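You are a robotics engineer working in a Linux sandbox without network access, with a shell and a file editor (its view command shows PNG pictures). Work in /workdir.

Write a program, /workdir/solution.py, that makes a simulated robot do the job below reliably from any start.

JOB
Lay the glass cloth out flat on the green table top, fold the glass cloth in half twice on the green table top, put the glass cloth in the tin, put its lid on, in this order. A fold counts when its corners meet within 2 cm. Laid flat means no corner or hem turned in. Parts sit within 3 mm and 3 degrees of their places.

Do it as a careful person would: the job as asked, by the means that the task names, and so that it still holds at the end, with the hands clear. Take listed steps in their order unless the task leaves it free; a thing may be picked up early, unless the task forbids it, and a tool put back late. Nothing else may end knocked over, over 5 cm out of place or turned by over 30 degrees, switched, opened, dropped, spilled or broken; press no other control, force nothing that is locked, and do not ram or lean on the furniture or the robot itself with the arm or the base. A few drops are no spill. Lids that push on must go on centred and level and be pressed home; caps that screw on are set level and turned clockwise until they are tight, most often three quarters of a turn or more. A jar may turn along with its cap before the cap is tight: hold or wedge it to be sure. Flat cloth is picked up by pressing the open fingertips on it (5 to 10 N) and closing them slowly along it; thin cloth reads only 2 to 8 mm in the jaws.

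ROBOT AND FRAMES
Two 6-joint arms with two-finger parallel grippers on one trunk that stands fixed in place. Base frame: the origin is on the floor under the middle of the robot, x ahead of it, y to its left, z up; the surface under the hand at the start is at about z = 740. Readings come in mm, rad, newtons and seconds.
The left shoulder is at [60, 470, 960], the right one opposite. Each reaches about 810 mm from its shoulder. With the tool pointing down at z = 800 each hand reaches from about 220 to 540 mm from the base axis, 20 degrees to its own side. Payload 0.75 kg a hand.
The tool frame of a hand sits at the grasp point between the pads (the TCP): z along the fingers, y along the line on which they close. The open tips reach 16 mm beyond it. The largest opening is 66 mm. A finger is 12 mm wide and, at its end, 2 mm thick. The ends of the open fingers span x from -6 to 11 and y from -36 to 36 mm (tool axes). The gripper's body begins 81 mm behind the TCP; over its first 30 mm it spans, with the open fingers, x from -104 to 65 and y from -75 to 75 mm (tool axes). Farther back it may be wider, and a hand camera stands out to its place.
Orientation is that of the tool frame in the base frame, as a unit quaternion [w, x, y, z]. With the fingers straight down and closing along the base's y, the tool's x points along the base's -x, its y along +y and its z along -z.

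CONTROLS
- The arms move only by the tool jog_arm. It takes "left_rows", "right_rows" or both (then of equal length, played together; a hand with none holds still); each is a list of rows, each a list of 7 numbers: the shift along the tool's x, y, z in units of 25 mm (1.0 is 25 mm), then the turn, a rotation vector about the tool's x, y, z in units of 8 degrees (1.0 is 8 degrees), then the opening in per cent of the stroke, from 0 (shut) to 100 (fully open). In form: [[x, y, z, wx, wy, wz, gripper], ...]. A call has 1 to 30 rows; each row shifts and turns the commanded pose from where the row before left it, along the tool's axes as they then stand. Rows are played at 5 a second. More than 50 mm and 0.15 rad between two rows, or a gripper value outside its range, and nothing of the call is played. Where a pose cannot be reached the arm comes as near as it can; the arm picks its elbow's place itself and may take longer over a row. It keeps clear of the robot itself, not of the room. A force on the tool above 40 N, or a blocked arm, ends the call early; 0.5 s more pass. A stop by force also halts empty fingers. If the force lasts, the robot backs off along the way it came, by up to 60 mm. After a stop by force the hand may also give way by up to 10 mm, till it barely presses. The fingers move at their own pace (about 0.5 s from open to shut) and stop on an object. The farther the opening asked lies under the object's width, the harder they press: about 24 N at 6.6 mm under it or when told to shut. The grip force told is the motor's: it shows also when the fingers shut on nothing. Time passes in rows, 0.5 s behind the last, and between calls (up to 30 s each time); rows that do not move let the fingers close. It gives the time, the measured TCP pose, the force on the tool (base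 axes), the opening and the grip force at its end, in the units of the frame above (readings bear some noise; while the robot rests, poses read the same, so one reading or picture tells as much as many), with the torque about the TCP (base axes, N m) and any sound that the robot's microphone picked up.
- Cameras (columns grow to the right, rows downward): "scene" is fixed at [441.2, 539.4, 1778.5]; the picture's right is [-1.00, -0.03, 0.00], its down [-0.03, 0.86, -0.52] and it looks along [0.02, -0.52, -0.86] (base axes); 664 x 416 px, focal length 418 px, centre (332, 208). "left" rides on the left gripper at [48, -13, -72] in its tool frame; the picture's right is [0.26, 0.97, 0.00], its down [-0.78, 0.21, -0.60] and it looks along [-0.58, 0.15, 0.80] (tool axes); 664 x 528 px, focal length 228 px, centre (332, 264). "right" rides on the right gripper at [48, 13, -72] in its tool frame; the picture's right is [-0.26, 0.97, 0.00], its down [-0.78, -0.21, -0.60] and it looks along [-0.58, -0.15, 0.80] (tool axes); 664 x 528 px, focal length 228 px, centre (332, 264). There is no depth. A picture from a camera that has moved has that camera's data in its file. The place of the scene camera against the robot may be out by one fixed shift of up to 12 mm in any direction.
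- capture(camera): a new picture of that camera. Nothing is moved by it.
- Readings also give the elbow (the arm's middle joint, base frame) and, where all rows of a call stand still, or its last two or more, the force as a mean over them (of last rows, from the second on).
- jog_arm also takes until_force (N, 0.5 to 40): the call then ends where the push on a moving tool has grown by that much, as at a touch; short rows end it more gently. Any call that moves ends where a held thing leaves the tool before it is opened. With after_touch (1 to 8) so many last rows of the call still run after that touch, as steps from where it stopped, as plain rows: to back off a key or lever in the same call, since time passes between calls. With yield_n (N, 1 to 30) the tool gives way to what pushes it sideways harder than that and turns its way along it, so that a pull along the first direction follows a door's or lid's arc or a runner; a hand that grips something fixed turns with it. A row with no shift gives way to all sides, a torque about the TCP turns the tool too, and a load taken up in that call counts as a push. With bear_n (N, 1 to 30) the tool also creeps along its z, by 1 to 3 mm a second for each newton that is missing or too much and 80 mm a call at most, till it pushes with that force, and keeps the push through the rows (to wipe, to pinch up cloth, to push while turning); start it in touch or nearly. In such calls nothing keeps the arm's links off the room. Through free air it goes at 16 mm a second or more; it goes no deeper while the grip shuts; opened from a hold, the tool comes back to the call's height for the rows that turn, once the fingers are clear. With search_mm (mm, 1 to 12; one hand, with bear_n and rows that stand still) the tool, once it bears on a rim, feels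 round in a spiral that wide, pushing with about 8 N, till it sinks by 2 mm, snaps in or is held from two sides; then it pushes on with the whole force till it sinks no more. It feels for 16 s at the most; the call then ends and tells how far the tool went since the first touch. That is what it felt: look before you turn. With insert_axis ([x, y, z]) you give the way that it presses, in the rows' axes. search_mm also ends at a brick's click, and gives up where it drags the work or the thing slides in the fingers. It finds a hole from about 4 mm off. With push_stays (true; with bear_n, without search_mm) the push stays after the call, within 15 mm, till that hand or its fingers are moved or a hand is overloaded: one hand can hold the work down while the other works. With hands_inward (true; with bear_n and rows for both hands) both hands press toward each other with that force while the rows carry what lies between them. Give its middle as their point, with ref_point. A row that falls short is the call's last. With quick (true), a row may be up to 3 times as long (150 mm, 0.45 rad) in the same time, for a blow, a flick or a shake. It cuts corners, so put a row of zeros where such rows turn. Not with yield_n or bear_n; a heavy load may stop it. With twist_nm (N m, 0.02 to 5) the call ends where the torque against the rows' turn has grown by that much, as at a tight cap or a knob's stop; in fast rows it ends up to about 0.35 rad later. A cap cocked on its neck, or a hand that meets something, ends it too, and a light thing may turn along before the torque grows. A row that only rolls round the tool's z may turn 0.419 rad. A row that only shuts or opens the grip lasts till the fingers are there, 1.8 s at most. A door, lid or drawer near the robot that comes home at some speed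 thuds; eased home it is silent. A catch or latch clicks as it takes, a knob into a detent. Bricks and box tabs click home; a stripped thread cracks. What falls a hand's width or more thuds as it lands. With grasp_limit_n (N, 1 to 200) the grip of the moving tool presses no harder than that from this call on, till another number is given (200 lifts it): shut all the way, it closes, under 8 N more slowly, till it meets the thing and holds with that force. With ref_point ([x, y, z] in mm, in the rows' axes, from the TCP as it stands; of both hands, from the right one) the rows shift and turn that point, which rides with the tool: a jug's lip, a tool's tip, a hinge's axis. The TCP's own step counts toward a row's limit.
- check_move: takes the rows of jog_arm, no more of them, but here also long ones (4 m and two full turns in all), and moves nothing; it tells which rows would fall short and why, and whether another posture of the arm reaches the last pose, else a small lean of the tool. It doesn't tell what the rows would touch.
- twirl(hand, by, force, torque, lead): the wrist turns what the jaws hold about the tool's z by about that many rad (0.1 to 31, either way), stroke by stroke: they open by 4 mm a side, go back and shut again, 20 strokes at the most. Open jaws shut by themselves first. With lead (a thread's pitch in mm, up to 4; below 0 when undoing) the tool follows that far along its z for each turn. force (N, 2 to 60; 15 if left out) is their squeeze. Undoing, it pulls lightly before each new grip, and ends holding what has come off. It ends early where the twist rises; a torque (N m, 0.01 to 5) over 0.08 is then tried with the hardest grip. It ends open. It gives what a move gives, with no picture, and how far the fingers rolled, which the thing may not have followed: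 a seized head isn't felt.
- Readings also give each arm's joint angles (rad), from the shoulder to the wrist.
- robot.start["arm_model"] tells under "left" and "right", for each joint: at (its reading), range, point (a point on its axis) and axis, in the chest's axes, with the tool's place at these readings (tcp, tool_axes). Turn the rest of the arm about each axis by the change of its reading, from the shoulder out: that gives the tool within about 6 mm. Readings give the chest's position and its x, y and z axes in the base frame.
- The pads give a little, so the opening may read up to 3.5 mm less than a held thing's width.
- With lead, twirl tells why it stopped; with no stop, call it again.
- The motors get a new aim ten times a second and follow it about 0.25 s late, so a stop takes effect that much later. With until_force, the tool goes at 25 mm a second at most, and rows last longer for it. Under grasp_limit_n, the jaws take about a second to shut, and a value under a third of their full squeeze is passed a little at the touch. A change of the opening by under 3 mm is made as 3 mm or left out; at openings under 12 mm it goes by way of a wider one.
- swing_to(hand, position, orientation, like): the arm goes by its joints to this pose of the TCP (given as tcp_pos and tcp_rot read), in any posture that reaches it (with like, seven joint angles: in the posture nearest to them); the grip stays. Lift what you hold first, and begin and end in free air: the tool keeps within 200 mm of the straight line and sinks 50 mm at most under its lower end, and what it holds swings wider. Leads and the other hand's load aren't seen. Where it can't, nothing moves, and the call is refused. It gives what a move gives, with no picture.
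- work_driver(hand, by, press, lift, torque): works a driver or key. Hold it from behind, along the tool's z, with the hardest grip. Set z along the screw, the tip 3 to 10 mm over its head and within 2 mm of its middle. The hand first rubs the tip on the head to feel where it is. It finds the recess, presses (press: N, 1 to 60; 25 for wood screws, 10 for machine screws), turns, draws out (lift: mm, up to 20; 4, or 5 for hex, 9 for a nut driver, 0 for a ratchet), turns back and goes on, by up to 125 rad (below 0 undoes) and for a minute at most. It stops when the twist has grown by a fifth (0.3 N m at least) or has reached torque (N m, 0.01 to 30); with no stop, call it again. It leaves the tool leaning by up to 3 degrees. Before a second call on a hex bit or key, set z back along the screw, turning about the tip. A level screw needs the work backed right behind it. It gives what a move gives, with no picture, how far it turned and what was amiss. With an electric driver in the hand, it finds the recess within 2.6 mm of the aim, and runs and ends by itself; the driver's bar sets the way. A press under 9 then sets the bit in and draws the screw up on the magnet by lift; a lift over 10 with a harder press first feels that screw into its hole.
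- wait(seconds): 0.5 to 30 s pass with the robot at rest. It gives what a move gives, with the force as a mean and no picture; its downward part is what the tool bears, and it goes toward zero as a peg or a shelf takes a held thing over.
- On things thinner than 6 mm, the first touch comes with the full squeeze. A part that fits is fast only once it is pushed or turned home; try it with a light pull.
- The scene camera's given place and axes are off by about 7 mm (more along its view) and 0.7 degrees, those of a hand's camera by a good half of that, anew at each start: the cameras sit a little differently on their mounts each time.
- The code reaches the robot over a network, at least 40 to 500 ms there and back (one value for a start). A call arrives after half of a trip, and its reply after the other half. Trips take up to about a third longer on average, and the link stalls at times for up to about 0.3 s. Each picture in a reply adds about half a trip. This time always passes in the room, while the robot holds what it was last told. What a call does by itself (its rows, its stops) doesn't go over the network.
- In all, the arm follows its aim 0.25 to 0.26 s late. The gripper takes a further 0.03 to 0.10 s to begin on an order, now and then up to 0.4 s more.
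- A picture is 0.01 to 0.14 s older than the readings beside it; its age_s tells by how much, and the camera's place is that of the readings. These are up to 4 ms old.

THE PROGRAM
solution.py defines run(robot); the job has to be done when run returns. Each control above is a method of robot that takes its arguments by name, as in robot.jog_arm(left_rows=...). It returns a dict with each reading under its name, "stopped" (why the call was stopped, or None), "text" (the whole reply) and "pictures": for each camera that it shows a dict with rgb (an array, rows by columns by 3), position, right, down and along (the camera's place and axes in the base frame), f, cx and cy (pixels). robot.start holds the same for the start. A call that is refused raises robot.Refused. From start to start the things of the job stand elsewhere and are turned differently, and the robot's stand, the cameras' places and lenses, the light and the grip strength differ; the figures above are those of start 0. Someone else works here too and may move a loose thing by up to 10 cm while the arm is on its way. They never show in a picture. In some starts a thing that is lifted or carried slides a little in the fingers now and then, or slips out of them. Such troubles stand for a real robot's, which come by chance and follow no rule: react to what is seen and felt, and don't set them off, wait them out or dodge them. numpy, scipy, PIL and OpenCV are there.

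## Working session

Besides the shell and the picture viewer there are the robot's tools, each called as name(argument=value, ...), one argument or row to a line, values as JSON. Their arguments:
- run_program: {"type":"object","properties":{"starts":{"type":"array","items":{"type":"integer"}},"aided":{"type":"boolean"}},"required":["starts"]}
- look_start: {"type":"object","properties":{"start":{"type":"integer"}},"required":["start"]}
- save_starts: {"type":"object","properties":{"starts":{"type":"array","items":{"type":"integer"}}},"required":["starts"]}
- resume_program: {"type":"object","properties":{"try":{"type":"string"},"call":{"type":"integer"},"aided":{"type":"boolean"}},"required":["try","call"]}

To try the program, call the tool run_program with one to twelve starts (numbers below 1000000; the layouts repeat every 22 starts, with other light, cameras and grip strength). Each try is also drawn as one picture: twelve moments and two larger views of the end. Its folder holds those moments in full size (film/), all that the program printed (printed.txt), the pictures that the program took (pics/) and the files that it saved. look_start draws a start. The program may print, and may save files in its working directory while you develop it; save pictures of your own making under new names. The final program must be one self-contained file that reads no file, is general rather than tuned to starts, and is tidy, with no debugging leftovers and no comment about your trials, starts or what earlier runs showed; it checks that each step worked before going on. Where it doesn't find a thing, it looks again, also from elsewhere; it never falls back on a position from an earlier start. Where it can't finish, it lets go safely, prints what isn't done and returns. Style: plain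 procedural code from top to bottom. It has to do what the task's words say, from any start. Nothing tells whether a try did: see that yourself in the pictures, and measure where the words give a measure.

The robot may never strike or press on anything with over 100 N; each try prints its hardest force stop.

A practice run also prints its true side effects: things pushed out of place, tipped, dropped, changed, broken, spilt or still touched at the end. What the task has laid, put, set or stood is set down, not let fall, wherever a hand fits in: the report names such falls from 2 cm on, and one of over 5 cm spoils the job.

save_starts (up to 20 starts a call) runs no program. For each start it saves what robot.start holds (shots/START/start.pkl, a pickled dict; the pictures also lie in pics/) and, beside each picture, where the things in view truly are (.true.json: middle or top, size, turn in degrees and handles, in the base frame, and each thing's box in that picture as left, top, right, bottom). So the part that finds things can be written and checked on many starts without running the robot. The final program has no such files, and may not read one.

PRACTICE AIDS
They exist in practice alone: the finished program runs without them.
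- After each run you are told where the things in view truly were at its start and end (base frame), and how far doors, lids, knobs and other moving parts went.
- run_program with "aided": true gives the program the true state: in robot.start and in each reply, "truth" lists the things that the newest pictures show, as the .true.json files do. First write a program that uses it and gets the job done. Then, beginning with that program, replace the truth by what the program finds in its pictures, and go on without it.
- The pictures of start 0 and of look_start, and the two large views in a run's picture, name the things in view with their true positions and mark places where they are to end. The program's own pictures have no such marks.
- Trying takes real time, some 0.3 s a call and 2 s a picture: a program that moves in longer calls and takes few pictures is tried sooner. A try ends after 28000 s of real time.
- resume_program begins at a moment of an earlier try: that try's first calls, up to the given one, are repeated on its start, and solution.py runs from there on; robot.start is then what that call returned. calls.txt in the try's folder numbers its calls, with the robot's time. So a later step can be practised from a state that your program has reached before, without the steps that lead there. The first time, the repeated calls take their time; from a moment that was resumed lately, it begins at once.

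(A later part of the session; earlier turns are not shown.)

```bash
cd /workdir; cat dev/parts/p5*.py
```

```text
# ---------------------------------------------------------------- handling the cloth

NEAR_HEM = 258.0
CARRYING_ANGLES = np.mgrid[-120:121:10, -40:81:5, -40:41:10].reshape(3, -1)
CARRYING_AXES = tool_axes(*CARRYING_ANGLES)
# By what is pinched: its layers, the opening, the outer fingertip's inset and the least inset of the fingers' middle.
PINCHES = {"corner": (1, 32.0, -3.0, 9.0), "sheet": (1, 43.0, 0.0, 12.0),
           "strip": (2, STROKE, 0.0, 17.0), "pad": (4, 44.0, 0.0, 29.0), "ear": (1, 14.0, 0.0, 0.0)}


def survey(centre=None):
    """Look at the whole cloth with both hands; returns its plan."""
    for attempt in range(4):
        if centre is None:
            if attempt:
                park(HANDS)
            view = table_view([snap("scene")], state["top"].mean(axis=0), 510, 3.0)
            if view["outline"] is None or view["area"] < 0.08 * CLOTH ** 2:
                continue
            centre = view["centre"]
        travel({hand: viewpoint(hand, at(centre + [0, SIDE[hand] * 125], TABLE), 370,
                                heading=-SIDE[hand] * 90, low=15) for hand in HANDS})
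        view = table_view([snap(camera) for camera in HANDS + ("scene",)], centre, 330, 1.5)
        true_cloth("survey")  #D
        if view["outline"] is None or view["area"] < 0.12 * CLOTH ** 2:
            centre = None
        elif np.linalg.norm(view["centre"] - centre) > 70 and attempt < 3:
            centre = view["centre"]
        else:
            return view
    raise Unfinished("the cloth is nowhere to be seen")


def spot_at(place, inward, edges, kind, care=1.0, **more):
    """How to pinch the cloth at a place on its outline, inside the edges that have these inward bearings.

    The fingers close along the last edge; care tells how much that matters.
    """
    layers, opening, margin, inset = PINCHES[kind]
    return dict(more, place=place, inward=inward, edges=np.array([direction(edge) for edge in edges]),
                heading=edges[-1], layers=layers, care=care, opening=opening, margin=margin, inset=inset)


def corner_spot(corner, toward, kind="corner", **options):
    """A spot in a corner, with the fingers closing along that edge which runs nearer to the bearing toward."""
    inward = corner["inward"]
    turn = np.copysign(45, wrapped(toward - inward))
    return dict(corner, **spot_at(corner["place"], inward, [inward + turn, inward - turn], kind, **options))


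def hem_spots(left, right, **options):
    """The spots at which the hands take a hem by its corners."""
    run = bearing(left["place"] - right["place"])
    return {"left": corner_spot(left, run + 180, **options), "right": corner_spot(right, run, **options)}


def pinch_place(spot, axes=None):
    """The place between the open fingertips."""
    closing = direction(spot["heading"] + 90 if axes is None else bearing(axes[:, 1]))
    insets = np.maximum(spot["margin"] + spot["opening"] / 2 * np.abs(spot["edges"] @ closing), spot["inset"])
    return spot["place"] + insets @ spot["edges"]


def plan_pinch(spots):
    """The tool axes with which the hands can pinch their spots together and their cost, or None."""
    turn, tilt = (grid.ravel() for grid in np.meshgrid(np.arange(-180, 180, 5), np.arange(-20, 41, 4)))
    tips, ways = {}, {}
    for hand, spot in spots.items():
        tips[hand] = at(pinch_place(spot), TABLE)
        heading = spot["heading"] + turn
        costs = (tilt ** 2 / 30 + 0.3 * np.abs(tilt)
                 + spot["care"] * np.abs(wrapped(turn, 180))
                 + 0.15 * np.maximum(np.abs(wrapped(heading - azimuth(hand, tips[hand]))) - 75, 0))
        ways[hand] = postures(hand, tips[hand], tool_axes(heading, tilt), costs, 12)
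    return keep_apart(tips, ways)


def over(spot, axes):
    return at(pinch_place(spot, axes), TABLE + 75) - at(axes[:, 2], 0) * 60, axes, STROKE


def to_middle_line(view, spot, place):
    """The step along a spot's edge from a place on it to the cloth's middle line, which runs beside a stripe.

    It is nil for spots that are not meant to lie on that line.
    """
    if "stripe" not in spot:
        return np.zeros(2)
    steps = np.arange(-21, 21.1, 0.5)[:, None] * spot["stripe"]
    profile = gaussian_filter1d(redness(view, place + STRIPE / 2 * spot["stripe"] + steps, spot["inward"]), 5)
    note("stripe", steps[np.argmax(profile)] @ spot["stripe"], 100 * profile.max(), 100 * np.median(profile))  #D
    return steps[np.argmax(profile)] * (profile.max() > np.median(profile) + 0.02)


def spot_below(hand, spot):
    """Find the corner or edge of a spot again from close by. Returns the spot as seen, or None."""
    view, inward = table_view([snap(hand)], spot["place"], 110, 0.7), direction(spot["inward"])
    costs = [(distance(c["place"], spot["place"]) + 0.3 * c["angles"][:2].mean()
              + 0.3 * abs(wrapped(c["inward"] - spot["inward"])), k, c)
             for k, c in enumerate(corners_of(view, widest=160))
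             if distance(c["place"], spot["place"]) < 40 and abs(wrapped(c["inward"] - spot["inward"])) < 60]
    draw("hover" + hand[0], view, [spot["place"]], [(c["place"], c["place"] + 20 * direction(c["inward"])) for _, _, c in sorted(costs)[:1]])  #D
    note("corner", hand, spot["place"], costs and min(costs)[2])  #D
    if costs and len(spot["edges"]) == 2:
        return dict(spot, place=min(costs)[2]["place"])
    if view["outline"] is None or not view["seen"].any():
        return None
    offsets = view["outline"][view["seen"]] - spot["place"]
    nearest = offsets[np.argmin(np.linalg.norm(offsets, axis=1))]
    place = spot["place"] + nearest @ inward * inward
    return dict(spot, place=place + to_middle_line(view, spot, place)) if np.linalg.norm(nearest) < 18 else None


def holds_cloth(hand):
    return 0.35 < grip_width(hand) < 14


def upward_force(hand):
    return state["readings"].get(hand + "_mean force", state["readings"][hand + "_force"])[2]


def press(places, floor=TABLE):
    """Lower the fingertips from just over a floor until they push on it.

    An arm gives way both up and outward, so its aim sinks and draws in alike.
    """
    free = {hand: upward_force(hand) for hand in places}
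    out = {hand: place - state["shoulder"][hand][:2] for hand, place in places.items()}
    spring = {hand: (np.linalg.norm(out[hand]) / 430) ** 2 for hand in places}
    depths = {hand: 5 * spring[hand] - 1 for hand in places}
    for _ in range(4):
        move({hand: (at(places[hand] - 0.6 * (depths[hand] + 2) * unit(out[hand]), floor - depths[hand]), None, None)
              for hand in places}, speed=50, rest=3)
        weak = [hand for hand in places if upward_force(hand) - free[hand] < 5]
        note("pressed", {hand: (pose_of(hand)[0] - at(place, TABLE), upward_force(hand) - free[hand]) for hand, place in places.items()})  #D
        if not weak:
            break
        depths.update({hand: depths[hand] + 2 + 2 * spring[hand] for hand in weak})


def close_slowly(spots):
    """Close the fingers a little with each row, so that the cloth rises between them.

    Two hands draw together meanwhile, lest their inner fingers tug at the cloth between them.
    Returns by how much.
    """
    tips, drift = {hand: aim_of(hand)[0] for hand in spots}, {}
    for hand, spot in spots.items():
        closing = at(direction(bearing(aim_of(hand)[1][:, 1])), 0)
        toward = unit(tips.get(OTHER[hand], tips[hand]) - tips[hand])
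        drift[hand] = (spot["opening"] / 2 - 2) * (closing @ toward) * closing - UP
    for _ in range(2):
        if follow({hand: [(tips[hand] + share * drift[hand], None, min(spot["opening"] * (1 - share) + 24 * share, state["opening"][hand] * STROKE / 100))
                          for share in np.linspace(0, 1, 6)[1:]] for hand, spot in spots.items()}):
            break
    move({hand: (None, None, 14) for hand in spots})
    set_grip(spots, 0)
    return drift


def press_on(spots, axes):
    """Press the open fingertips on the cloth at spots. Returns the places that the hands aim at for it.

    A first descent shows how far the arms trail; the second comes the same way and allows for it.
    """
    def descend(places, **options):
        follow({hand: [(at(place + 9 * direction(azimuth(hand, place) + 90), TABLE + 42),
                        axes[hand], spots[hand]["opening"]), (at(place, TABLE + 24), None, None),
                       (at(place, TABLE + 11 + 2 * spots[hand]["layers"]), None, None)]
                for hand, place in places.items()}, speed=130, **options)

    aims = {hand: pinch_place(spot, axes[hand]) for hand, spot in spots.items()}
    descend(aims)
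    places = {hand: 2 * aim - pose_of(hand)[0][:2] for hand, aim in aims.items()}
    astray = dict(places)
    for _ in range(4):
        descend(astray, rest=3)
        note("landing", {hand: pose_of(hand)[0] - at(aim, TABLE) for hand, aim in aims.items()})  #D
        press(astray)
        for hand in list(astray):
            spot, shot = spots[hand], snap(hand)
            tip = pose_of(hand)[0][:2]
            miss = to_middle_line(table_view([shot], tip, 70, 0.7), spot, tip - spot["inset"] * spot["edges"][-1])
            if np.linalg.norm(miss) < 2.6:
                del astray[hand]
            else:
                astray[hand] = places[hand] = places[hand] + 0.8 * miss
        if not astray:
            break
    return places


def pinch(spots, places):
    """Close the fingers that press on spots, and lift the pleats a little."""
    state["pinched"].update({hand: pose_of(hand) for hand in spots})
    drift = close_slowly(spots)
    note("closed", {hand: (pose_of(hand)[0] - at(place, TABLE), grip_width(hand)) for hand, place in places.items()})  #D
    move({hand: (at(place + drift[hand][:2], TABLE + 14), None, None) for hand, place in places.items()}, speed=60, rest=3)
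    note("lifted", [grip_width(hand) for hand in places])  #D


def pinch_deeper(spots):
    """Take more cloth into the held pleats, so that the layer inside them gets between the fingers."""
    spots = {hand: dict(spot, opening=36.0) for hand, spot in spots.items()}
    places = {hand: aim_of(hand)[0][:2] for hand in spots}
    true_cloth("deeper", True); [snap(hand) for hand in HANDS]  #D
    set_grip(spots, 36)
    press(places)
    pinch(spots, places)


def take(spots):
    """Look closely at spots and pinch them. Returns whether all are held."""
    axes, _ = plan_pinch(spots) or (None, None)
    if not axes or not travel({hand: over(spots[hand], axes[hand]) for hand in spots}, height=865.0):
        return False
    seen = {hand: spot_below(hand, spot) for hand, spot in spots.items()}
    if not all(seen.values()):
        state["failed"] += [spots[hand]["place"] for hand in spots if not seen[hand]]
        return False
    spots = seen
    if not all(within_reach(hand, at(pinch_place(spot, axes[hand]), TABLE), axes[hand])
               for hand, spot in spots.items()):
        axes, _ = plan_pinch(spots) or (None, None)
        if not axes:
            return False
    pinch(spots, press_on(spots, axes))
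    for _ in range(2):
        empty = [hand for hand in spots if not holds_cloth(hand)]
        if not empty:
            break
        note("EMPTY", empty)  #D
        move({hand: over(spots[hand], axes[hand]) for hand in empty})
        for hand in empty:
            spot = spot_below(hand, spots[hand]) or spots[hand]
            spots[hand] = dict(spot, opening=min(spot["opening"] + 6, STROKE), inset=spot["inset"] + 4)
        again = {hand: spots[hand] for hand in empty}
        pinch(again, press_on(again, axes))
    if all(holds_cloth(hand) for hand in spots):
        state["failed"] = []
        return True
    state["failed"] += [spots[hand]["place"] for hand in spots if not holds_cloth(hand)]
    let_go(spots)
    return False


def draw_up(hands, floor=TABLE):
    """Raise the open fingers out of the cloth, and part the hands if they are close."""
    tips = {hand: at(aim_of(hand)[0], floor + 90) for hand in hands}
    room = {hand: 40 * unit(tips[hand] - tips.get(OTHER[hand], tips[hand])) for hand in hands}
    follow({hand: [(drawn_in(hand, tip, aim_of(hand)[1]), None, None)
                   for tip in (tips[hand] - 40 * UP, tips[hand] + room[hand] * (hands_apart() < 220))]
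            for hand in hands}, speed=150)


def let_go(hands, floor=TABLE, opening=42):
    """Open the fingers just over a floor and draw them up."""
    move({hand: (at(aim_of(hand)[0], floor + 4 + 17 * abs(aim_of(hand)[1][2, 1])), None, None)
          for hand in hands}, speed=100)
    set_grip(hands, opening)
    draw_up(hands, floor)


def sweep_out():
    """Let go of a hem and brush its corners outward."""
    tips = {hand: aim_of(hand)[0][:2] for hand in HANDS}
    move({hand: (at(tips[hand], TABLE + 3), None, None) for hand in HANDS}, speed=100)
    set_grip(HANDS, 24)
    move({hand: (at(tips[hand] + 38 * unit(tips[hand] - tips[OTHER[hand]]), TABLE + 8), None, None)
          for hand in HANDS}, speed=70)
    draw_up(HANDS)


def slide(start, shift, turn=0.0, floor=TABLE):
    """Press the open fingertips on the cloth at start, then slide and turn it on the floor."""
    shares = np.linspace(0, 1, 7)
    for hand in sorted(HANDS, key=lambda hand: -SIDE[hand] * (start[1] + shift[1] / 2)):
        headings = azimuth(hand, start) + (shares - 0.5) * turn
        tilts = [least_tilt(hand, at(start + share * shift, floor), heading, margin=8)
                 for share, heading in zip(shares, headings)]
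        if None not in tilts:
            park([OTHER[hand]])
            travel({hand: (at(start, floor + 90), tool_axes(headings[0], max(tilts)), 60)})
            move({hand: (at(start, floor + 24), None, None)}, speed=100, rest=3)
            press({hand: start}, floor + 4)
            follow({hand: [(aim_of(hand)[0] + at(share * shift, 0), tool_axes(heading, max(tilts)), None)
                           for share, heading in zip(shares, headings)]}, speed=60, rest=1)
            draw_up([hand], floor)
            return
    raise Unfinished("the cloth is out of reach")


def plan_carry(stations, start=None, upright=True, lean=0.0):
    """Paths through stations (tips by hand) that twist the held cloth least, and their cost.

    The hands stand upright if they can, or else keep the tilt of their pinch; high up, their fingers lean away
    from the robot by lean. Stations out of reach are left out; the cost is then endless.
    """
    def run_of(tips):
        return bearing(tips["left"] - tips["right"]) if len(tips) == 2 else 0.0

    poses = dict(start or {hand: aim_of(hand) for hand in stations[0]})
    paths, total = {hand: [] for hand in poses}, 0.0
    first_run = run_of({hand: tip for hand, (tip, _) in poses.items()})
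    grip = {hand: heading_of(axes) - first_run for hand, (_, axes) in poses.items()}
    tilts = {hand: 0.0 if upright else bearing(-state["pinched"][hand][1][2, ::-2]) for hand in poses}
    for tips in stations:
        height = min(tip[2] for tip in tips.values()) - TABLE
        leaning = cv2.Rodrigues(-np.radians(lean) * min(height / 120, 1) * at(direction(run_of(tips)), 0))[0]
        ways, weights = {}, [0.35 if upright else 2.5, 0, 0.25 if height > 45 else 2.0]
        for hand, (last_tip, last_axes) in poses.items():
            wanted = grip[hand] + run_of(tips)
            candidates = leaning @ about_z(wanted) @ CARRYING_AXES
            costs = (0.4 * angle_between(candidates, leaning @ tool_axes(wanted, tilts[hand]))
                     + weights @ np.abs(CARRYING_ANGLES) + 0.25 * angle_between(candidates, last_axes))
            unwinding = np.abs(wrist_roll(hand, tips[hand], candidates) - wrist_roll(hand, last_tip, last_axes))
            ways[hand] = postures(hand, tips[hand], candidates, np.where(unwinding < 130, costs, np.inf))
        plan = keep_apart(tips, ways)
        total += plan[1] if plan else np.inf
        if plan:
            for hand in poses:
                poses[hand] = tips[hand], plan[0][hand]
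                paths[hand].append((*poses[hand], None))
    return paths, total


def carry(stations, speed, **options):
    """Take the held cloth through stations. Returns whether it is still held."""
    paths, _ = plan_carry(stations, **options)
    if all(paths.values()):
        follow(paths, speed)
    return all(holds_cloth(hand) for hand in paths)


def dragging(ends, back, drop, floor=TABLE):
    """Stations on which cloth that hangs down by drop is dragged out from ends + back to ends."""
    return [{hand: at(end[:2] + share * np.asarray(back), floor + 7 + rise * drop)
             for hand, end in ends.items()} for share, rise in
            ((1.0, 1.11), (0.98, 1.02), (0.75, 0.82), (0.5, 0.55), (0.25, 0.24), (0.1, 0.07), (0.03, 0.01), (0, 0))]


def abreast(x, z, span):
    """Tips for both hands holding a hem crosswise, z over the table."""
    return {hand: np.array([x, state["middle"] + SIDE[hand] * span / 2, TABLE + z]) for hand in HANDS}


def hands_apart():
    return np.linalg.norm(pose_of("left")[0] - pose_of("right")[0])


# ---------------------------------------------------------------- laying it flat

def lies_flat(view, leeway):
    """Whether the cloth is a full square with straight hems and all its corners out."""
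    corners = view["area"] > 0.9 * CLOTH ** 2 and rectangle(view, 0)
    note("flat?", corners and [np.array([c[k] for c in corners]) for k in ("side", "missing", "bend")])  #D
    return (bool(corners) and view["area"] > (1.015 - 0.004 * leeway) * CLOTH ** 2
            and all(corner["side"] > CLOTH - 5 - leeway and corner["missing"] < 11 + leeway
                    and corner["bend"] < 7 + leeway for corner in corners))


def ears_of(view):
    """For a cloth that lies open but for its corners: the spots at which the hands can smooth the worst of these."""
    corners = view["area"] > 0.96 * CLOTH ** 2 and rectangle(view, 0)
    if not corners or any(corner["side"] < CLOTH - 14 or corner["bend"] > 12
                          or corner["missing"] > (32 if state["hung"] < 0 else 20) for corner in corners):
        return {}
    worst = [max(pair, key=lambda corner: corner["missing"]) for pair in (corners[::3], corners[1:3])]
    return {hand: dict(spot_at(corner["place"], corner["inward"], [corner["inward"]], "ear", care=0.6),
                       heading=corner["inward"] + 90, inset=1.5 * corner["missing"] + 12)
            for hand, corner in zip(HANDS, worst) if corner["missing"] > 10}


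def smooth(ears):
    """Hold the cloth down with one fingertip and stroke a corner outward with the other."""
    axes, _ = plan_pinch(ears)
    note("smooth", {hand: (ear["place"], ear["inset"], posture(axes[hand])) for hand, ear in ears.items()})  #D
    if travel({hand: over(ears[hand], axes[hand]) for hand in ears}, height=865.0):
        [closeup("ear" + hand[0], hand, ear["place"]) for hand, ear in ears.items()]  #D
        press_on(ears, axes)
        paths = {}
        for hand, ear in ears.items():
            closing, stroke = at(unit(axes[hand][:2, 1]), 0), min(ear["inset"], STROKE - ear["opening"])
            outward = -np.sign(closing[:2] @ ear["edges"][0]) * closing
            paths[hand] = [(aim_of(hand)[0] + share * (stroke / 2 + 5) * outward, None, ear["opening"] + share * stroke)
                           for share in np.linspace(0, 1, 8)[1:]]
        follow(paths, rest=2)
        draw_up(ears)


def bluntness(corner):
    return np.maximum(corner["angles"] - 95, 0).mean()


def failures_at(corner):
    """A cost for each time that pinching has failed there."""
    return 20 * sum(distance(corner["place"], place) < 25 for place in state["failed"])


def likely_hems(view, luck):
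    """The pairs of corners that most likely end one hem, the best first.

    In a heap the corners nearest the robot lie free. After the cloth has been laid,
    the corners that hung down (far: 1, near: -1) are cleaner than those that were held.
    """
    corners, around = corners_of(view), len(view["outline"])
    heaped = view["area"] < 0.45 * CLOTH ** 2
    for corner in corners:
        ahead = corner["place"][0] - view["centre"][0]
        corner["doubt"] = luck() + failures_at(corner) + (
            0.5 * bluntness(corner) + 0.4 * ahead if heaped else bluntness(corner) - 0.025 * ahead * state["hung"])
    options = []
    for left in corners:
        for right in corners:
            gap = left["place"] - right["place"]
            apart = abs(wrapped(left["index"] - right["index"], around)) / around
            askew = abs(wrapped(bearing(gap) - 90))
            if 60 < np.linalg.norm(gap) < CLOTH + 25 and askew < 115:
                options.append((left["doubt"] + right["doubt"] + 0.2 * askew
                                + 200 * max(abs(apart - 0.24) - 0.06, 0),
                                hem_spots(left, right, care=0.3 if heaped else 1.0)))
    options.sort(key=lambda option: option[0])
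    note("options", [(o[0], o[1]["left"]["place"], o[1]["right"]["place"]) for o in options[:3]])  #D
    draw("survey", view, [c["place"] for c in corners], [(o[1]["left"]["place"], o[1]["right"]["place"]) for o in options[:1]])  #D
    return [hem for _, hem in options[:5]]


def length_of(hem):
    return np.linalg.norm(hem["left"]["place"] - hem["right"]["place"])


def pull_corner(pulls):
    """Do the cheapest of the pulls (cost, corner, where to) that a hand can."""
    for _, corner, end in sorted(pulls, key=lambda pull: pull[0] + failures_at(pull[1])):
        if (end[0] < NEAR_HEM + 55 or square_distance(end, state["tin"]) < TIN_HALF + 35
                or square_distance(end, state["lid"]) < LID_HALF + 25):
            continue
        spot, stations = corner_spot(corner, corner["inward"], care=0.1), [at(end, TABLE + 20)]
        for hand in sorted(HANDS, key=lambda hand: -SIDE[hand] * (corner["place"][1] + end[1])):
            plan = plan_pinch({hand: spot})
            if plan and plan_carry([{hand: stations[0]}], {hand: over(spot, plan[0][hand])[:2]})[1] < np.inf:
                note("pull", hand, corner["place"], end)  #D
                park([OTHER[hand]])
                if take({hand: spot}):
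                    carry([{hand: tip} for tip in [aim_of(hand)[0] + 35 * UP] + stations], 120)
                    let_go([hand])
                return
    raise Unfinished("the cloth is out of reach")


def part_corners(view, hem):
    """Draw one end of a hem away from the other, so that there is room for both hands."""
    pulls = []
    for hand, corner in hem.items():
        for angle in range(0, 360, 20):
            for length in (90, 130):
                end = corner["place"] + length * direction(angle)
                gain = (np.linalg.norm(end - hem[OTHER[hand]]["place"])
                        + 0.3 * np.linalg.norm(end - view["centre"]))
                remote = np.linalg.norm(end - [360.0, state["middle"] / 2])
                pulls.append((bluntness(corner) - gain + 0.3 * remote, corner, end))
    pull_corner(pulls)


def fetch_cloth(view, luck):
    """Draw the cloth by one corner toward where both hands reach it."""
    way = np.array([410.0, state["middle"] / 2]) - view["centre"]
    way = way if np.linalg.norm(way) > 40 else 90 * direction(180 + 10 * luck())
    pull_corner([(0.3 * bluntness(corner) - (corner["place"] - view["centre"]) @ unit(way) + luck(),
                  corner, np.maximum(corner["place"] + way + 25 * unit(way), [NEAR_HEM + 60, -np.inf]))
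                 for corner in corners_of(view, widest=165)])


def stretch_hem():
    """Lift the cloth clear of the table and part the hands until its hem is just taut.

    Returns how far apart they are then, or None if the cloth slips out.
    """
    tips = {hand: aim_of(hand)[0] for hand in HANDS}
    span = min(hands_apart() - 8, CLOTH - 75)
    middle = (tips["left"] + tips["right"]) / 2
    lifted = {hand: middle + span / 2 * unit(tips[hand] - middle) + 80 * UP for hand in HANDS}
    held = carry([lifted, abreast(440, 200, span), abreast(440, 400, span)], 220)
    while held and span < CLOTH + 40:
        span += 24 if span < CLOTH - 100 else 12
        held = carry([abreast(440, 400, span)], 120)
        note("span", span, hands_apart(), span - hands_apart())  #D
        if held and span - hands_apart() > 14:
            return hands_apart() + 2
    return span if held else None


def over_the_edge(end, span):
    """Stations on which the hanging cloth dips between table and stand and is drawn out to end.

    The table's edge wipes open what is turned under.
    """
    edge = state["top"][0, 0]
    return [abreast(x, z, span) for x, z in ((edge - 36, 365), (edge - 36, 250), (edge + 110, 205),
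                                             (edge + 220, 100), (end - 45, 24), (end - 12, 10), (end, 7))]


def lay_out(span, inward, short):
    """Drag the hanging cloth onto the table, toward the robot or away from it, and let go.

    Laid short, its far hem ends up nearer the robot. Returns about where its centre lies.
    """
    if inward:
        ways = [dragging(abreast(NEAR_HEM + 10, 0, span), [x - NEAR_HEM - 10, 0], CLOTH - 10)
                for x in range(520 if short else 700, 400, -20)]
    else:
        ways = [over_the_edge(x, span) for x in range(610, 520, -15)]
    stations = next((way for way in ways if plan_carry([way[0], way[-1]])[1] < 260), ways[-1])
    start, end = stations[0]["left"][0], stations[-1]["left"][0]
    note("lay", start, end)  #D
    if not carry(stations[:1], 200):
        return set_down()
    true_cloth("hang", True)  #D
    if not inward: carry(stations[1:2], 150); true_cloth("dip", True); stations = stations[1:]  #D
    if carry(stations[1:], 200):
        sweep_out()
    else:
        let_go(HANDS)
    return np.array([end + np.clip(start - end, -CLOTH, CLOTH) / 2, state["middle"]])


def set_down():
    """After a slip, put back what a hand has barely lifted, or drag it out so that its corners come to show."""
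    note("SLIPPED", {hand: (pose_of(hand)[0], grip_width(hand)) for hand in HANDS})  #D
    holding = [hand for hand in HANDS if holds_cloth(hand)]
    if len(holding) != 1:
        return let_go(holding) if holding else None
    hand, empty = holding[0], OTHER[holding[0]]
    tip, axes = aim_of(empty)
    move({empty: (drawn_in(empty, tip + [0, 60 * SIDE[empty], 60], axes), None, STROKE)})
    if aim_of(hand)[0][2] < TABLE + 170:
        carry([{hand: at(state["pinched"][hand][0], TABLE + 20)}], 120)
    else:
        park([empty])
        end = {hand: np.array([NEAR_HEM + 45, state["middle"] + 20 * SIDE[hand]])}
        carry(dragging(end, [330, 0], 1.25 * CLOTH), 200)
    let_go([hand])


def spread(view, luck):
    """One step toward a flat cloth: hang it by a hem and drag it out, or draw it to where that can be done.

    Returns about where it lies then, or None.
    """
    hems, centre = likely_hems(view, luck), view["centre"]
    hem = next((hem for hem in hems if plan_pinch(hem)), None)
    opened, may_pull, ears = view["area"] > 0.6 * CLOTH ** 2, state["pulls"] < 2, ears_of(view)
    if ears and may_pull and plan_pinch(ears):
        smooth(ears)
        state["pulls"] += 1
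    elif hems and length_of(hems[0]) < 150 and abs(centre[1] - state["middle"] / 2) < 170 and may_pull:
        part_corners(view, hems[0])
        state["pulls"] += 1
    elif hem is None or not opened and hem is not hems[0] and may_pull:
        fetch_cloth(view, luck)
        centre, state["hung"], state["pulls"] = None, 0, state["pulls"] + 1
    elif take(hem):
        run = hem["left"]["place"] - hem["right"]["place"]
        inward = not opened or (centre - hem["right"]["place"]) @ [run[1], -run[0]] > 0
        inward = inward and not (state["hung"] > 0 and view["area"] > 0.93 * CLOTH ** 2 and state["lays"] > 1)
        state["lays"] += 1
        span = stretch_hem()
        centre = lay_out(span, inward, hem is not hems[0]) if span else set_down()
        state["hung"], state["pulls"] = 1 if inward else -1, 0
    return centre
```

```bash
cd /workdir; cat dev/parts/p6*.py dev/parts/p9*.py; cat dev/dbg.py
```

```text
# ---------------------------------------------------------------- folding

FOLD_END = 320.0
LEAN = [25.0, 25.0]
LAYS = [2, 2]


def middle_spots(view, corners, kind):
    """The spots at which the hands take the cloth on the line that halves its length.

    That line runs beside a stripe, on the side toward the end whose hem is red.
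    """
    near_left, near_right, far_right, far_left = (corner["place"] for corner in corners)
    left, right = (near_left + far_left) / 2, (near_right + far_right) / 2
    along = unit(far_left + far_right - near_left - near_right)
    across = bearing(along) + 90
    ends = [(near_right + 0.25 * (near_left - near_right), 1), (far_right + 0.25 * (far_left - far_right), -1)]
    near, far = (redness(view, end + way * np.arange(-2.0, 16.0)[:, None] * along, across).sum() for end, way in ends)
    note("ends", near, far)  #D
    stripe = along if near > far else -along
    return {"left": spot_at(left, across + 180, [across + 180], kind, care=5.0, stripe=stripe),
            "right": spot_at(right, across, [across], kind, care=5.0, stripe=stripe)}


def holding(centre, turn, span, z):
    """Tips for both hands holding a line of cloth, turned from crosswise by turn, z over the table."""
    return {hand: at(centre + SIDE[hand] * span / 2 * direction(turn + 90), TABLE + z) for hand in HANDS}


def lay_double(end, turn, drop):
    """Lift the pinched cloth until its halves hang together, by drop, and drag it out toward the robot.

    It goes on a curve that ends with the crease at end, turned by turn. The hems come down at a shallow angle,
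    so that they trail. Returns whether the cloth is still held.
    """
    left, right = (aim_of(hand)[0][:2] for hand in HANDS)
    middle, lie, span = (left + right) / 2, bearing(left - right) - 90, hands_apart()
    true_cloth("taken", True); note("grips", [grip_width(hand) for hand in HANDS], span); [snap(hand) for hand in HANDS]  #D
    length, high = 300 + span / 6 * np.radians(abs(turn)), drop + 42
    start = end + length * direction(turn / 2)

    def on_curve(stages):
        return [holding(end + share * length * direction(turn * (1 - share / 2)), turn * (1 - share), span, z)
                for share, z in stages]

    held = carry([holding(middle, lie, span, z) for z in (40, 120, high)], 120, upright=False)
    stations = [holding(middle + share * (start - middle), (1 - share) * lie, span, high) for share in (0.33, 0.67, 1)]
    k = int(span < 250)
    for _ in range(LAYS[k]):
        held = held and carry(stations, 140, upright=False, lean=LEAN[k])
        pairs("HANG"); note("grips", [grip_width(hand) for hand in HANDS]); [snap(hand) for hand in HANDS]  #D
        held = held and carry(on_curve([(0.98, drop + 12), (0.7, drop - 9), (0.42, drop - 32), (0.18, 50),
                                        (0.07, 20), (0.02, 11), (0, 9)]), 140, upright=False, lean=LEAN[k])
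        pairs("LAID")  #D
        stations = on_curve([(0.2, 90), (0.45, high), (1, high)])
    return held


def plan_folds():
    """For each fold: where its crease ends up and how far that is turned from crosswise.

    The strip lies askew, so that both hands get at its middle; the pad lies where the right hand gets at it.
    """
    edge = beside_tin()
    turn = 22.0 if state["middle"] > -20 else -22.0
    strip = max(edge + 175, 40.0) if turn > 0 else -40.0
    return (np.array([FOLD_END, strip]), turn), (np.array([FOLD_END - 15, max(edge + 130, 45 * np.sign(turn))]), 0.0)


def centre_of(lay):
    return lay[0] + (CLOTH / 4 - 5) * direction(lay[1])


def fold(spots, lay):
    """Lift the cloth by its middle line and lay it double. Returns about where it lies then, or None."""
    if not take(spots):
        return None
    drop = CLOTH / 2 + 13 - spots["left"]["opening"] / 2
    for _ in range(2):
        if spots["left"]["layers"] == 2 and min(grip_width(hand) for hand in HANDS) < 3.7:
            pinch_deeper(spots)
            drop -= 13
    if not lay_double(*lay, drop):
        return set_down()
    let_go(HANDS)
    return centre_of(lay)


def folded_corners(view, angle, length):
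    """The corners of the cloth if it is half as wide as when flat and that long, else None.

    It is such a rectangle only if its layers lie on each other.
    """
    corners = rectangle(view, angle)
    note("folded?", corners and [np.array([c[k] for c in corners]) for k in ("side", "missing", "bend")])  #D
    if corners and all(-32 < corner["side"] - side < 22 and corner["missing"] < 24
                       for corner, side in zip(corners, (CLOTH / 2, length) * 2)):
        return corners
    return None

# ---------------------------------------------------------------- the job

STEPS = ("laying the cloth flat", "folding it twice", "putting it in the tin", "putting the lid on")
ROUNDS = 24


def begin(robot):
    start = robot.start
    state.clear()
    state.update({"robot": robot, "readings": start, "sightings": [], "table colour": {}, "adrift": set(),
                  "pinched": {}, "failed": [], "hung": 0, "pulls": 0, "lays": 0, "done": 0,
                  "offsets": {camera: np.zeros(6) for camera in ("scene",) + HANDS},
                  "mount": {hand: np.zeros(3) for hand in HANDS},
                  "mounts seen": {hand: [] for hand in HANDS}})
    state["shoulder"] = {hand: np.add(start["chest position"], start["arm_model"][hand]["point"][1])
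                         for hand in HANDS}
    state["aim"] = {hand: read_pose(hand) for hand in HANDS}
    state["opening"] = {hand: 100.0 for hand in HANDS}
    for hand in HANDS:
        prepare(hand, start["pictures"][hand])


def lay_fold_and_stow():
    """Look at the cloth and do what comes next for it, until it lies folded in the tin."""
    generator = np.random.default_rng(0)
    centre, folds, spreads, lie = None, 0, 0, 0.0
    first, second = plan_folds()
    for _ in range(ROUNDS):
        view = survey(centre)
        note("ROUND", folds, spreads, "area", view["area"] / CLOTH ** 2); draw("round", view); pairs("NOW"); dump_state("r%d" % _); out_of_time()  #D
        pad = folds == 2 and folded_corners(view, lie, CLOTH / 2)
        strip = folds > 0 and folded_corners(view, first[1] - np.sign(first[1]) * 90, CLOTH)
        flat = lies_flat(view, max(spreads - 4, 0)) and rectangle(view, 0)
        spots = (strip or flat) and middle_spots(view, strip or flat, "strip" if strip else "sheet")
        centre = None
        if pad:
            state["done"], spine = 2, spine_spot(pad)
            measure_tin(state["tin"])
            lie, centre = runway()
            turn = wrapped(lie - spine["inward"])
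            if distance(view["centre"], centre) > 30 or abs(turn) > 12:
                slide(view["centre"], centre - view["centre"], turn)
            elif draw_into_tin(spine) and lies_in_tin():
                return
        elif spots and plan_pinch(spots):
            centre = fold(spots, second if strip else first)
            folds, lie, state["done"] = 2 if strip else 1, 0.0, 1
        elif strip:
            note("SLIDE", view["centre"], centre_of(first))  #D
            slide(view["centre"], centre_of(first) - view["centre"])
        else:
            centre = spread(view, lambda: generator.normal(0, 0.7 * spreads))
            folds, spreads, state["done"] = 0, spreads + 1, 0
    raise Unfinished("the cloth does not come to lie as it should")


def let_go_safely():
    """Lower what the hands still hold until it rests, and open them."""
    for hand in HANDS:
        if state["opening"][hand] == 0:
            rest = KNOB_TOP - 22 if holds_knob(hand) else TABLE + 10
            move({hand: (at(aim_of(hand)[0], rest), None, None)}, speed=100, until_force=20)
            set_grip([hand], STROKE)
            move({hand: (aim_of(hand)[0] + 80 * UP, None, None)})


def run(robot):
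    begin(robot)
    try:
        make_room()
        lay_fold_and_stow()
        state["done"] = 3
        put_lid_on()
    except (Unfinished, robot.Refused) as trouble:
        print("Not done: %s (%s)." % (", ".join(STEPS[state["done"]:]), trouble))
        note("UNFINISHED", trouble)  #D
        let_go_safely()
    park(HANDS)
    pairs("FINAL"); true_thing("tin"); true_thing("tin lid")  #D

# ---- debugging only
import pickle as _pk, time as _tm, os as _os
_D={'caps':[],'t0':_tm.time(),'truth':{},'log':None}
def _fmt(x):
    if isinstance(x,np.ndarray): return '['+' '.join(_fmt(v) for v in x)+']'
    if isinstance(x,(float,np.floating)): return '%.1f'%x if abs(x)>=3 else '%.2f'%x
    if isinstance(x,(list,tuple)): return '('+' '.join(_fmt(v) for v in x)+')'
    if isinstance(x,dict): return ' '.join('%s=%s'%(k,_fmt(v)) for k,v in x.items())
    return str(x)
def note(*a):
    if _D['log'] is None: _D['log']=open(_os.environ.get('DLOG','log.txt'),'a')
    _D['log'].write('%5.1f '%state.get('readings',{}).get('time',0)+' '.join(_fmt(x) for x in a)+'\n'); _D['log'].flush()
def posture(R):
    h,r,t=Rotation.from_matrix(R@np.diag([-1.,1,-1])).as_euler('ZXY',degrees=True); return 'hd %.0f tl %.0f ro %.0f'%(h,-t,r)
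def trace(hands):
    r=state['readings']; _D['calls']=_D.get('calls',0)+1
    for h in hands:
        p,R=pose_of(h); a=aim_of(h)[0]
        note('  .',h[0],p,'lag',p-a,posture(R),'F',np.array(r[h+'_force']),'g',r[h+'_grip_width'],'w%.0f'%(_tm.time()-_D['t0']))
def record(camera,reply):
    for t in reply.get('truth') or []:
        if 'centre' in t: _D['truth'][t['name']]=t
    _D['caps'].append(dict(cam=camera,truth=reply.get('truth'),read={k:v for k,v in state['readings'].items() if k not in('pictures','text','truth','arm_model')},pic={k:v for k,v in reply['pictures'][camera].items() if k!='rgb'},
       cal=dict(offsets={k:v.copy() for k,v in state['offsets'].items()},mount=dict(state['mount']),tin=state.get('tin'),top=state.get('top'))))
    _pk.dump(_D['caps'],open('caps.pkl','wb'))
def true_cloth(tag,fresh=False):
    if fresh: record('scene',state['robot'].capture(camera='scene'))
    c=_D['truth'].get('glass cloth')
    if c: note('TRUE',tag,'open',c['lies_open'],'top',c['top_z'],np.array(c['own_corners']).astype(int).tolist())
    return c and np.array(c['own_corners'])
def true_thing(name):
    t=_D['truth'].get(name)
    if t: note('TRUE',name,t['centre'],t['yaw'],'tilt',t['tilt'])
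def draw(tag,view,marks=(),lines=()):
    im=view['rgb'].copy(); im[~view['known']]//=2
    def px(p): return tuple(int(round(v)) for v in ((np.array(p[:2])-view['origin'])/view['cell']))
    if view.get('outline') is not None:
        for p in view['outline']: 
            u=px(p)
            if 0<=u[1]<im.shape[0] and 0<=u[0]<im.shape[1]: im[u[1],u[0]]=(255,255,0)
    for m in marks: cv2.circle(im,px(m),3,(255,0,255),1)
    for a,b in lines: cv2.line(im,px(a),px(b),(0,0,255),1)
    c=_D['truth'].get('glass cloth')
    im=cv2.resize(im,(330,330),interpolation=cv2.INTER_AREA if im.shape[0]>330 else cv2.INTER_LINEAR); k=330/view['rgb'].shape[0]
    im=np.ascontiguousarray(im.transpose(1,0,2)[::-1,::-1])
    if c:
        for i,p in enumerate(c['own_corners']):
            u=px(p); u=(int(330-u[1]*k),int(330-u[0]*k)); cv2.drawMarker(im,u,(0,0,0),cv2.MARKER_CROSS,7); cv2.putText(im,str(i),(u[0]+3,u[1]-3),0,.4,(0,0,0))
    _D['n']=_D.get('n',0)+1
    cv2.imwrite('%s%03d_%s.png'%(_os.environ.get('DPRE','d'),_D['n'],tag),im[...,::-1])
def dump_state(tag):
    d={k:v for k,v in state.items() if k not in('robot','sightings','readings','pressed')}
    d['sightings']=[dict(s,views=[({k:v for k,v in sh.items() if k not in('rgb','smooth','green','blue','white','red')},e) for sh,e in s['views']]) for s in state['sightings']]
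    _pk.dump(d,open('state_%s.pkl'%tag,'wb')); note('STATE',tag)
def start_no():
    return int(_os.getcwd().split('start')[-1].split('_')[0])
def resume(robot,path):
    state.clear(); state.update(_pk.load(open(path,'rb'))); state.update(robot=robot,readings=robot.start,adrift=set(HANDS)); state['pinched']={}
    if not state.get('sightings'): state['sightings']=[]; globals()['calibrate']=lambda:None
    state['aim']={h:read_pose(h) for h in HANDS}
    state['opening']={h:(0. if grip_width(h)<14 else min(100.,grip_width(h)/.65)) for h in HANDS}
def variant(name):
    for k in range(999):
        try: _os.makedirs('/workdir/cnt/%s_%d'%(name,k)); note('VARIANT',k); return k
        except FileExistsError: pass
def closeup(tag,hand,place,half=70):
    draw(tag,table_view([snap(hand)],np.array(place[:2],float),half,0.5))
def pairs(tag):
    c=true_cloth(tag,True); d=sorted(round(float(np.linalg.norm(c[i]-c[j]))) for i in range(4) for j in range(i))
    note('PAIRS',tag,d[:2] if d[2]>100 and d[1]<100 else d)
_D['limit']=1e9
def out_of_time():
    if state['readings']['time']>_D['limit']: raise Unfinished('debug time limit')
```

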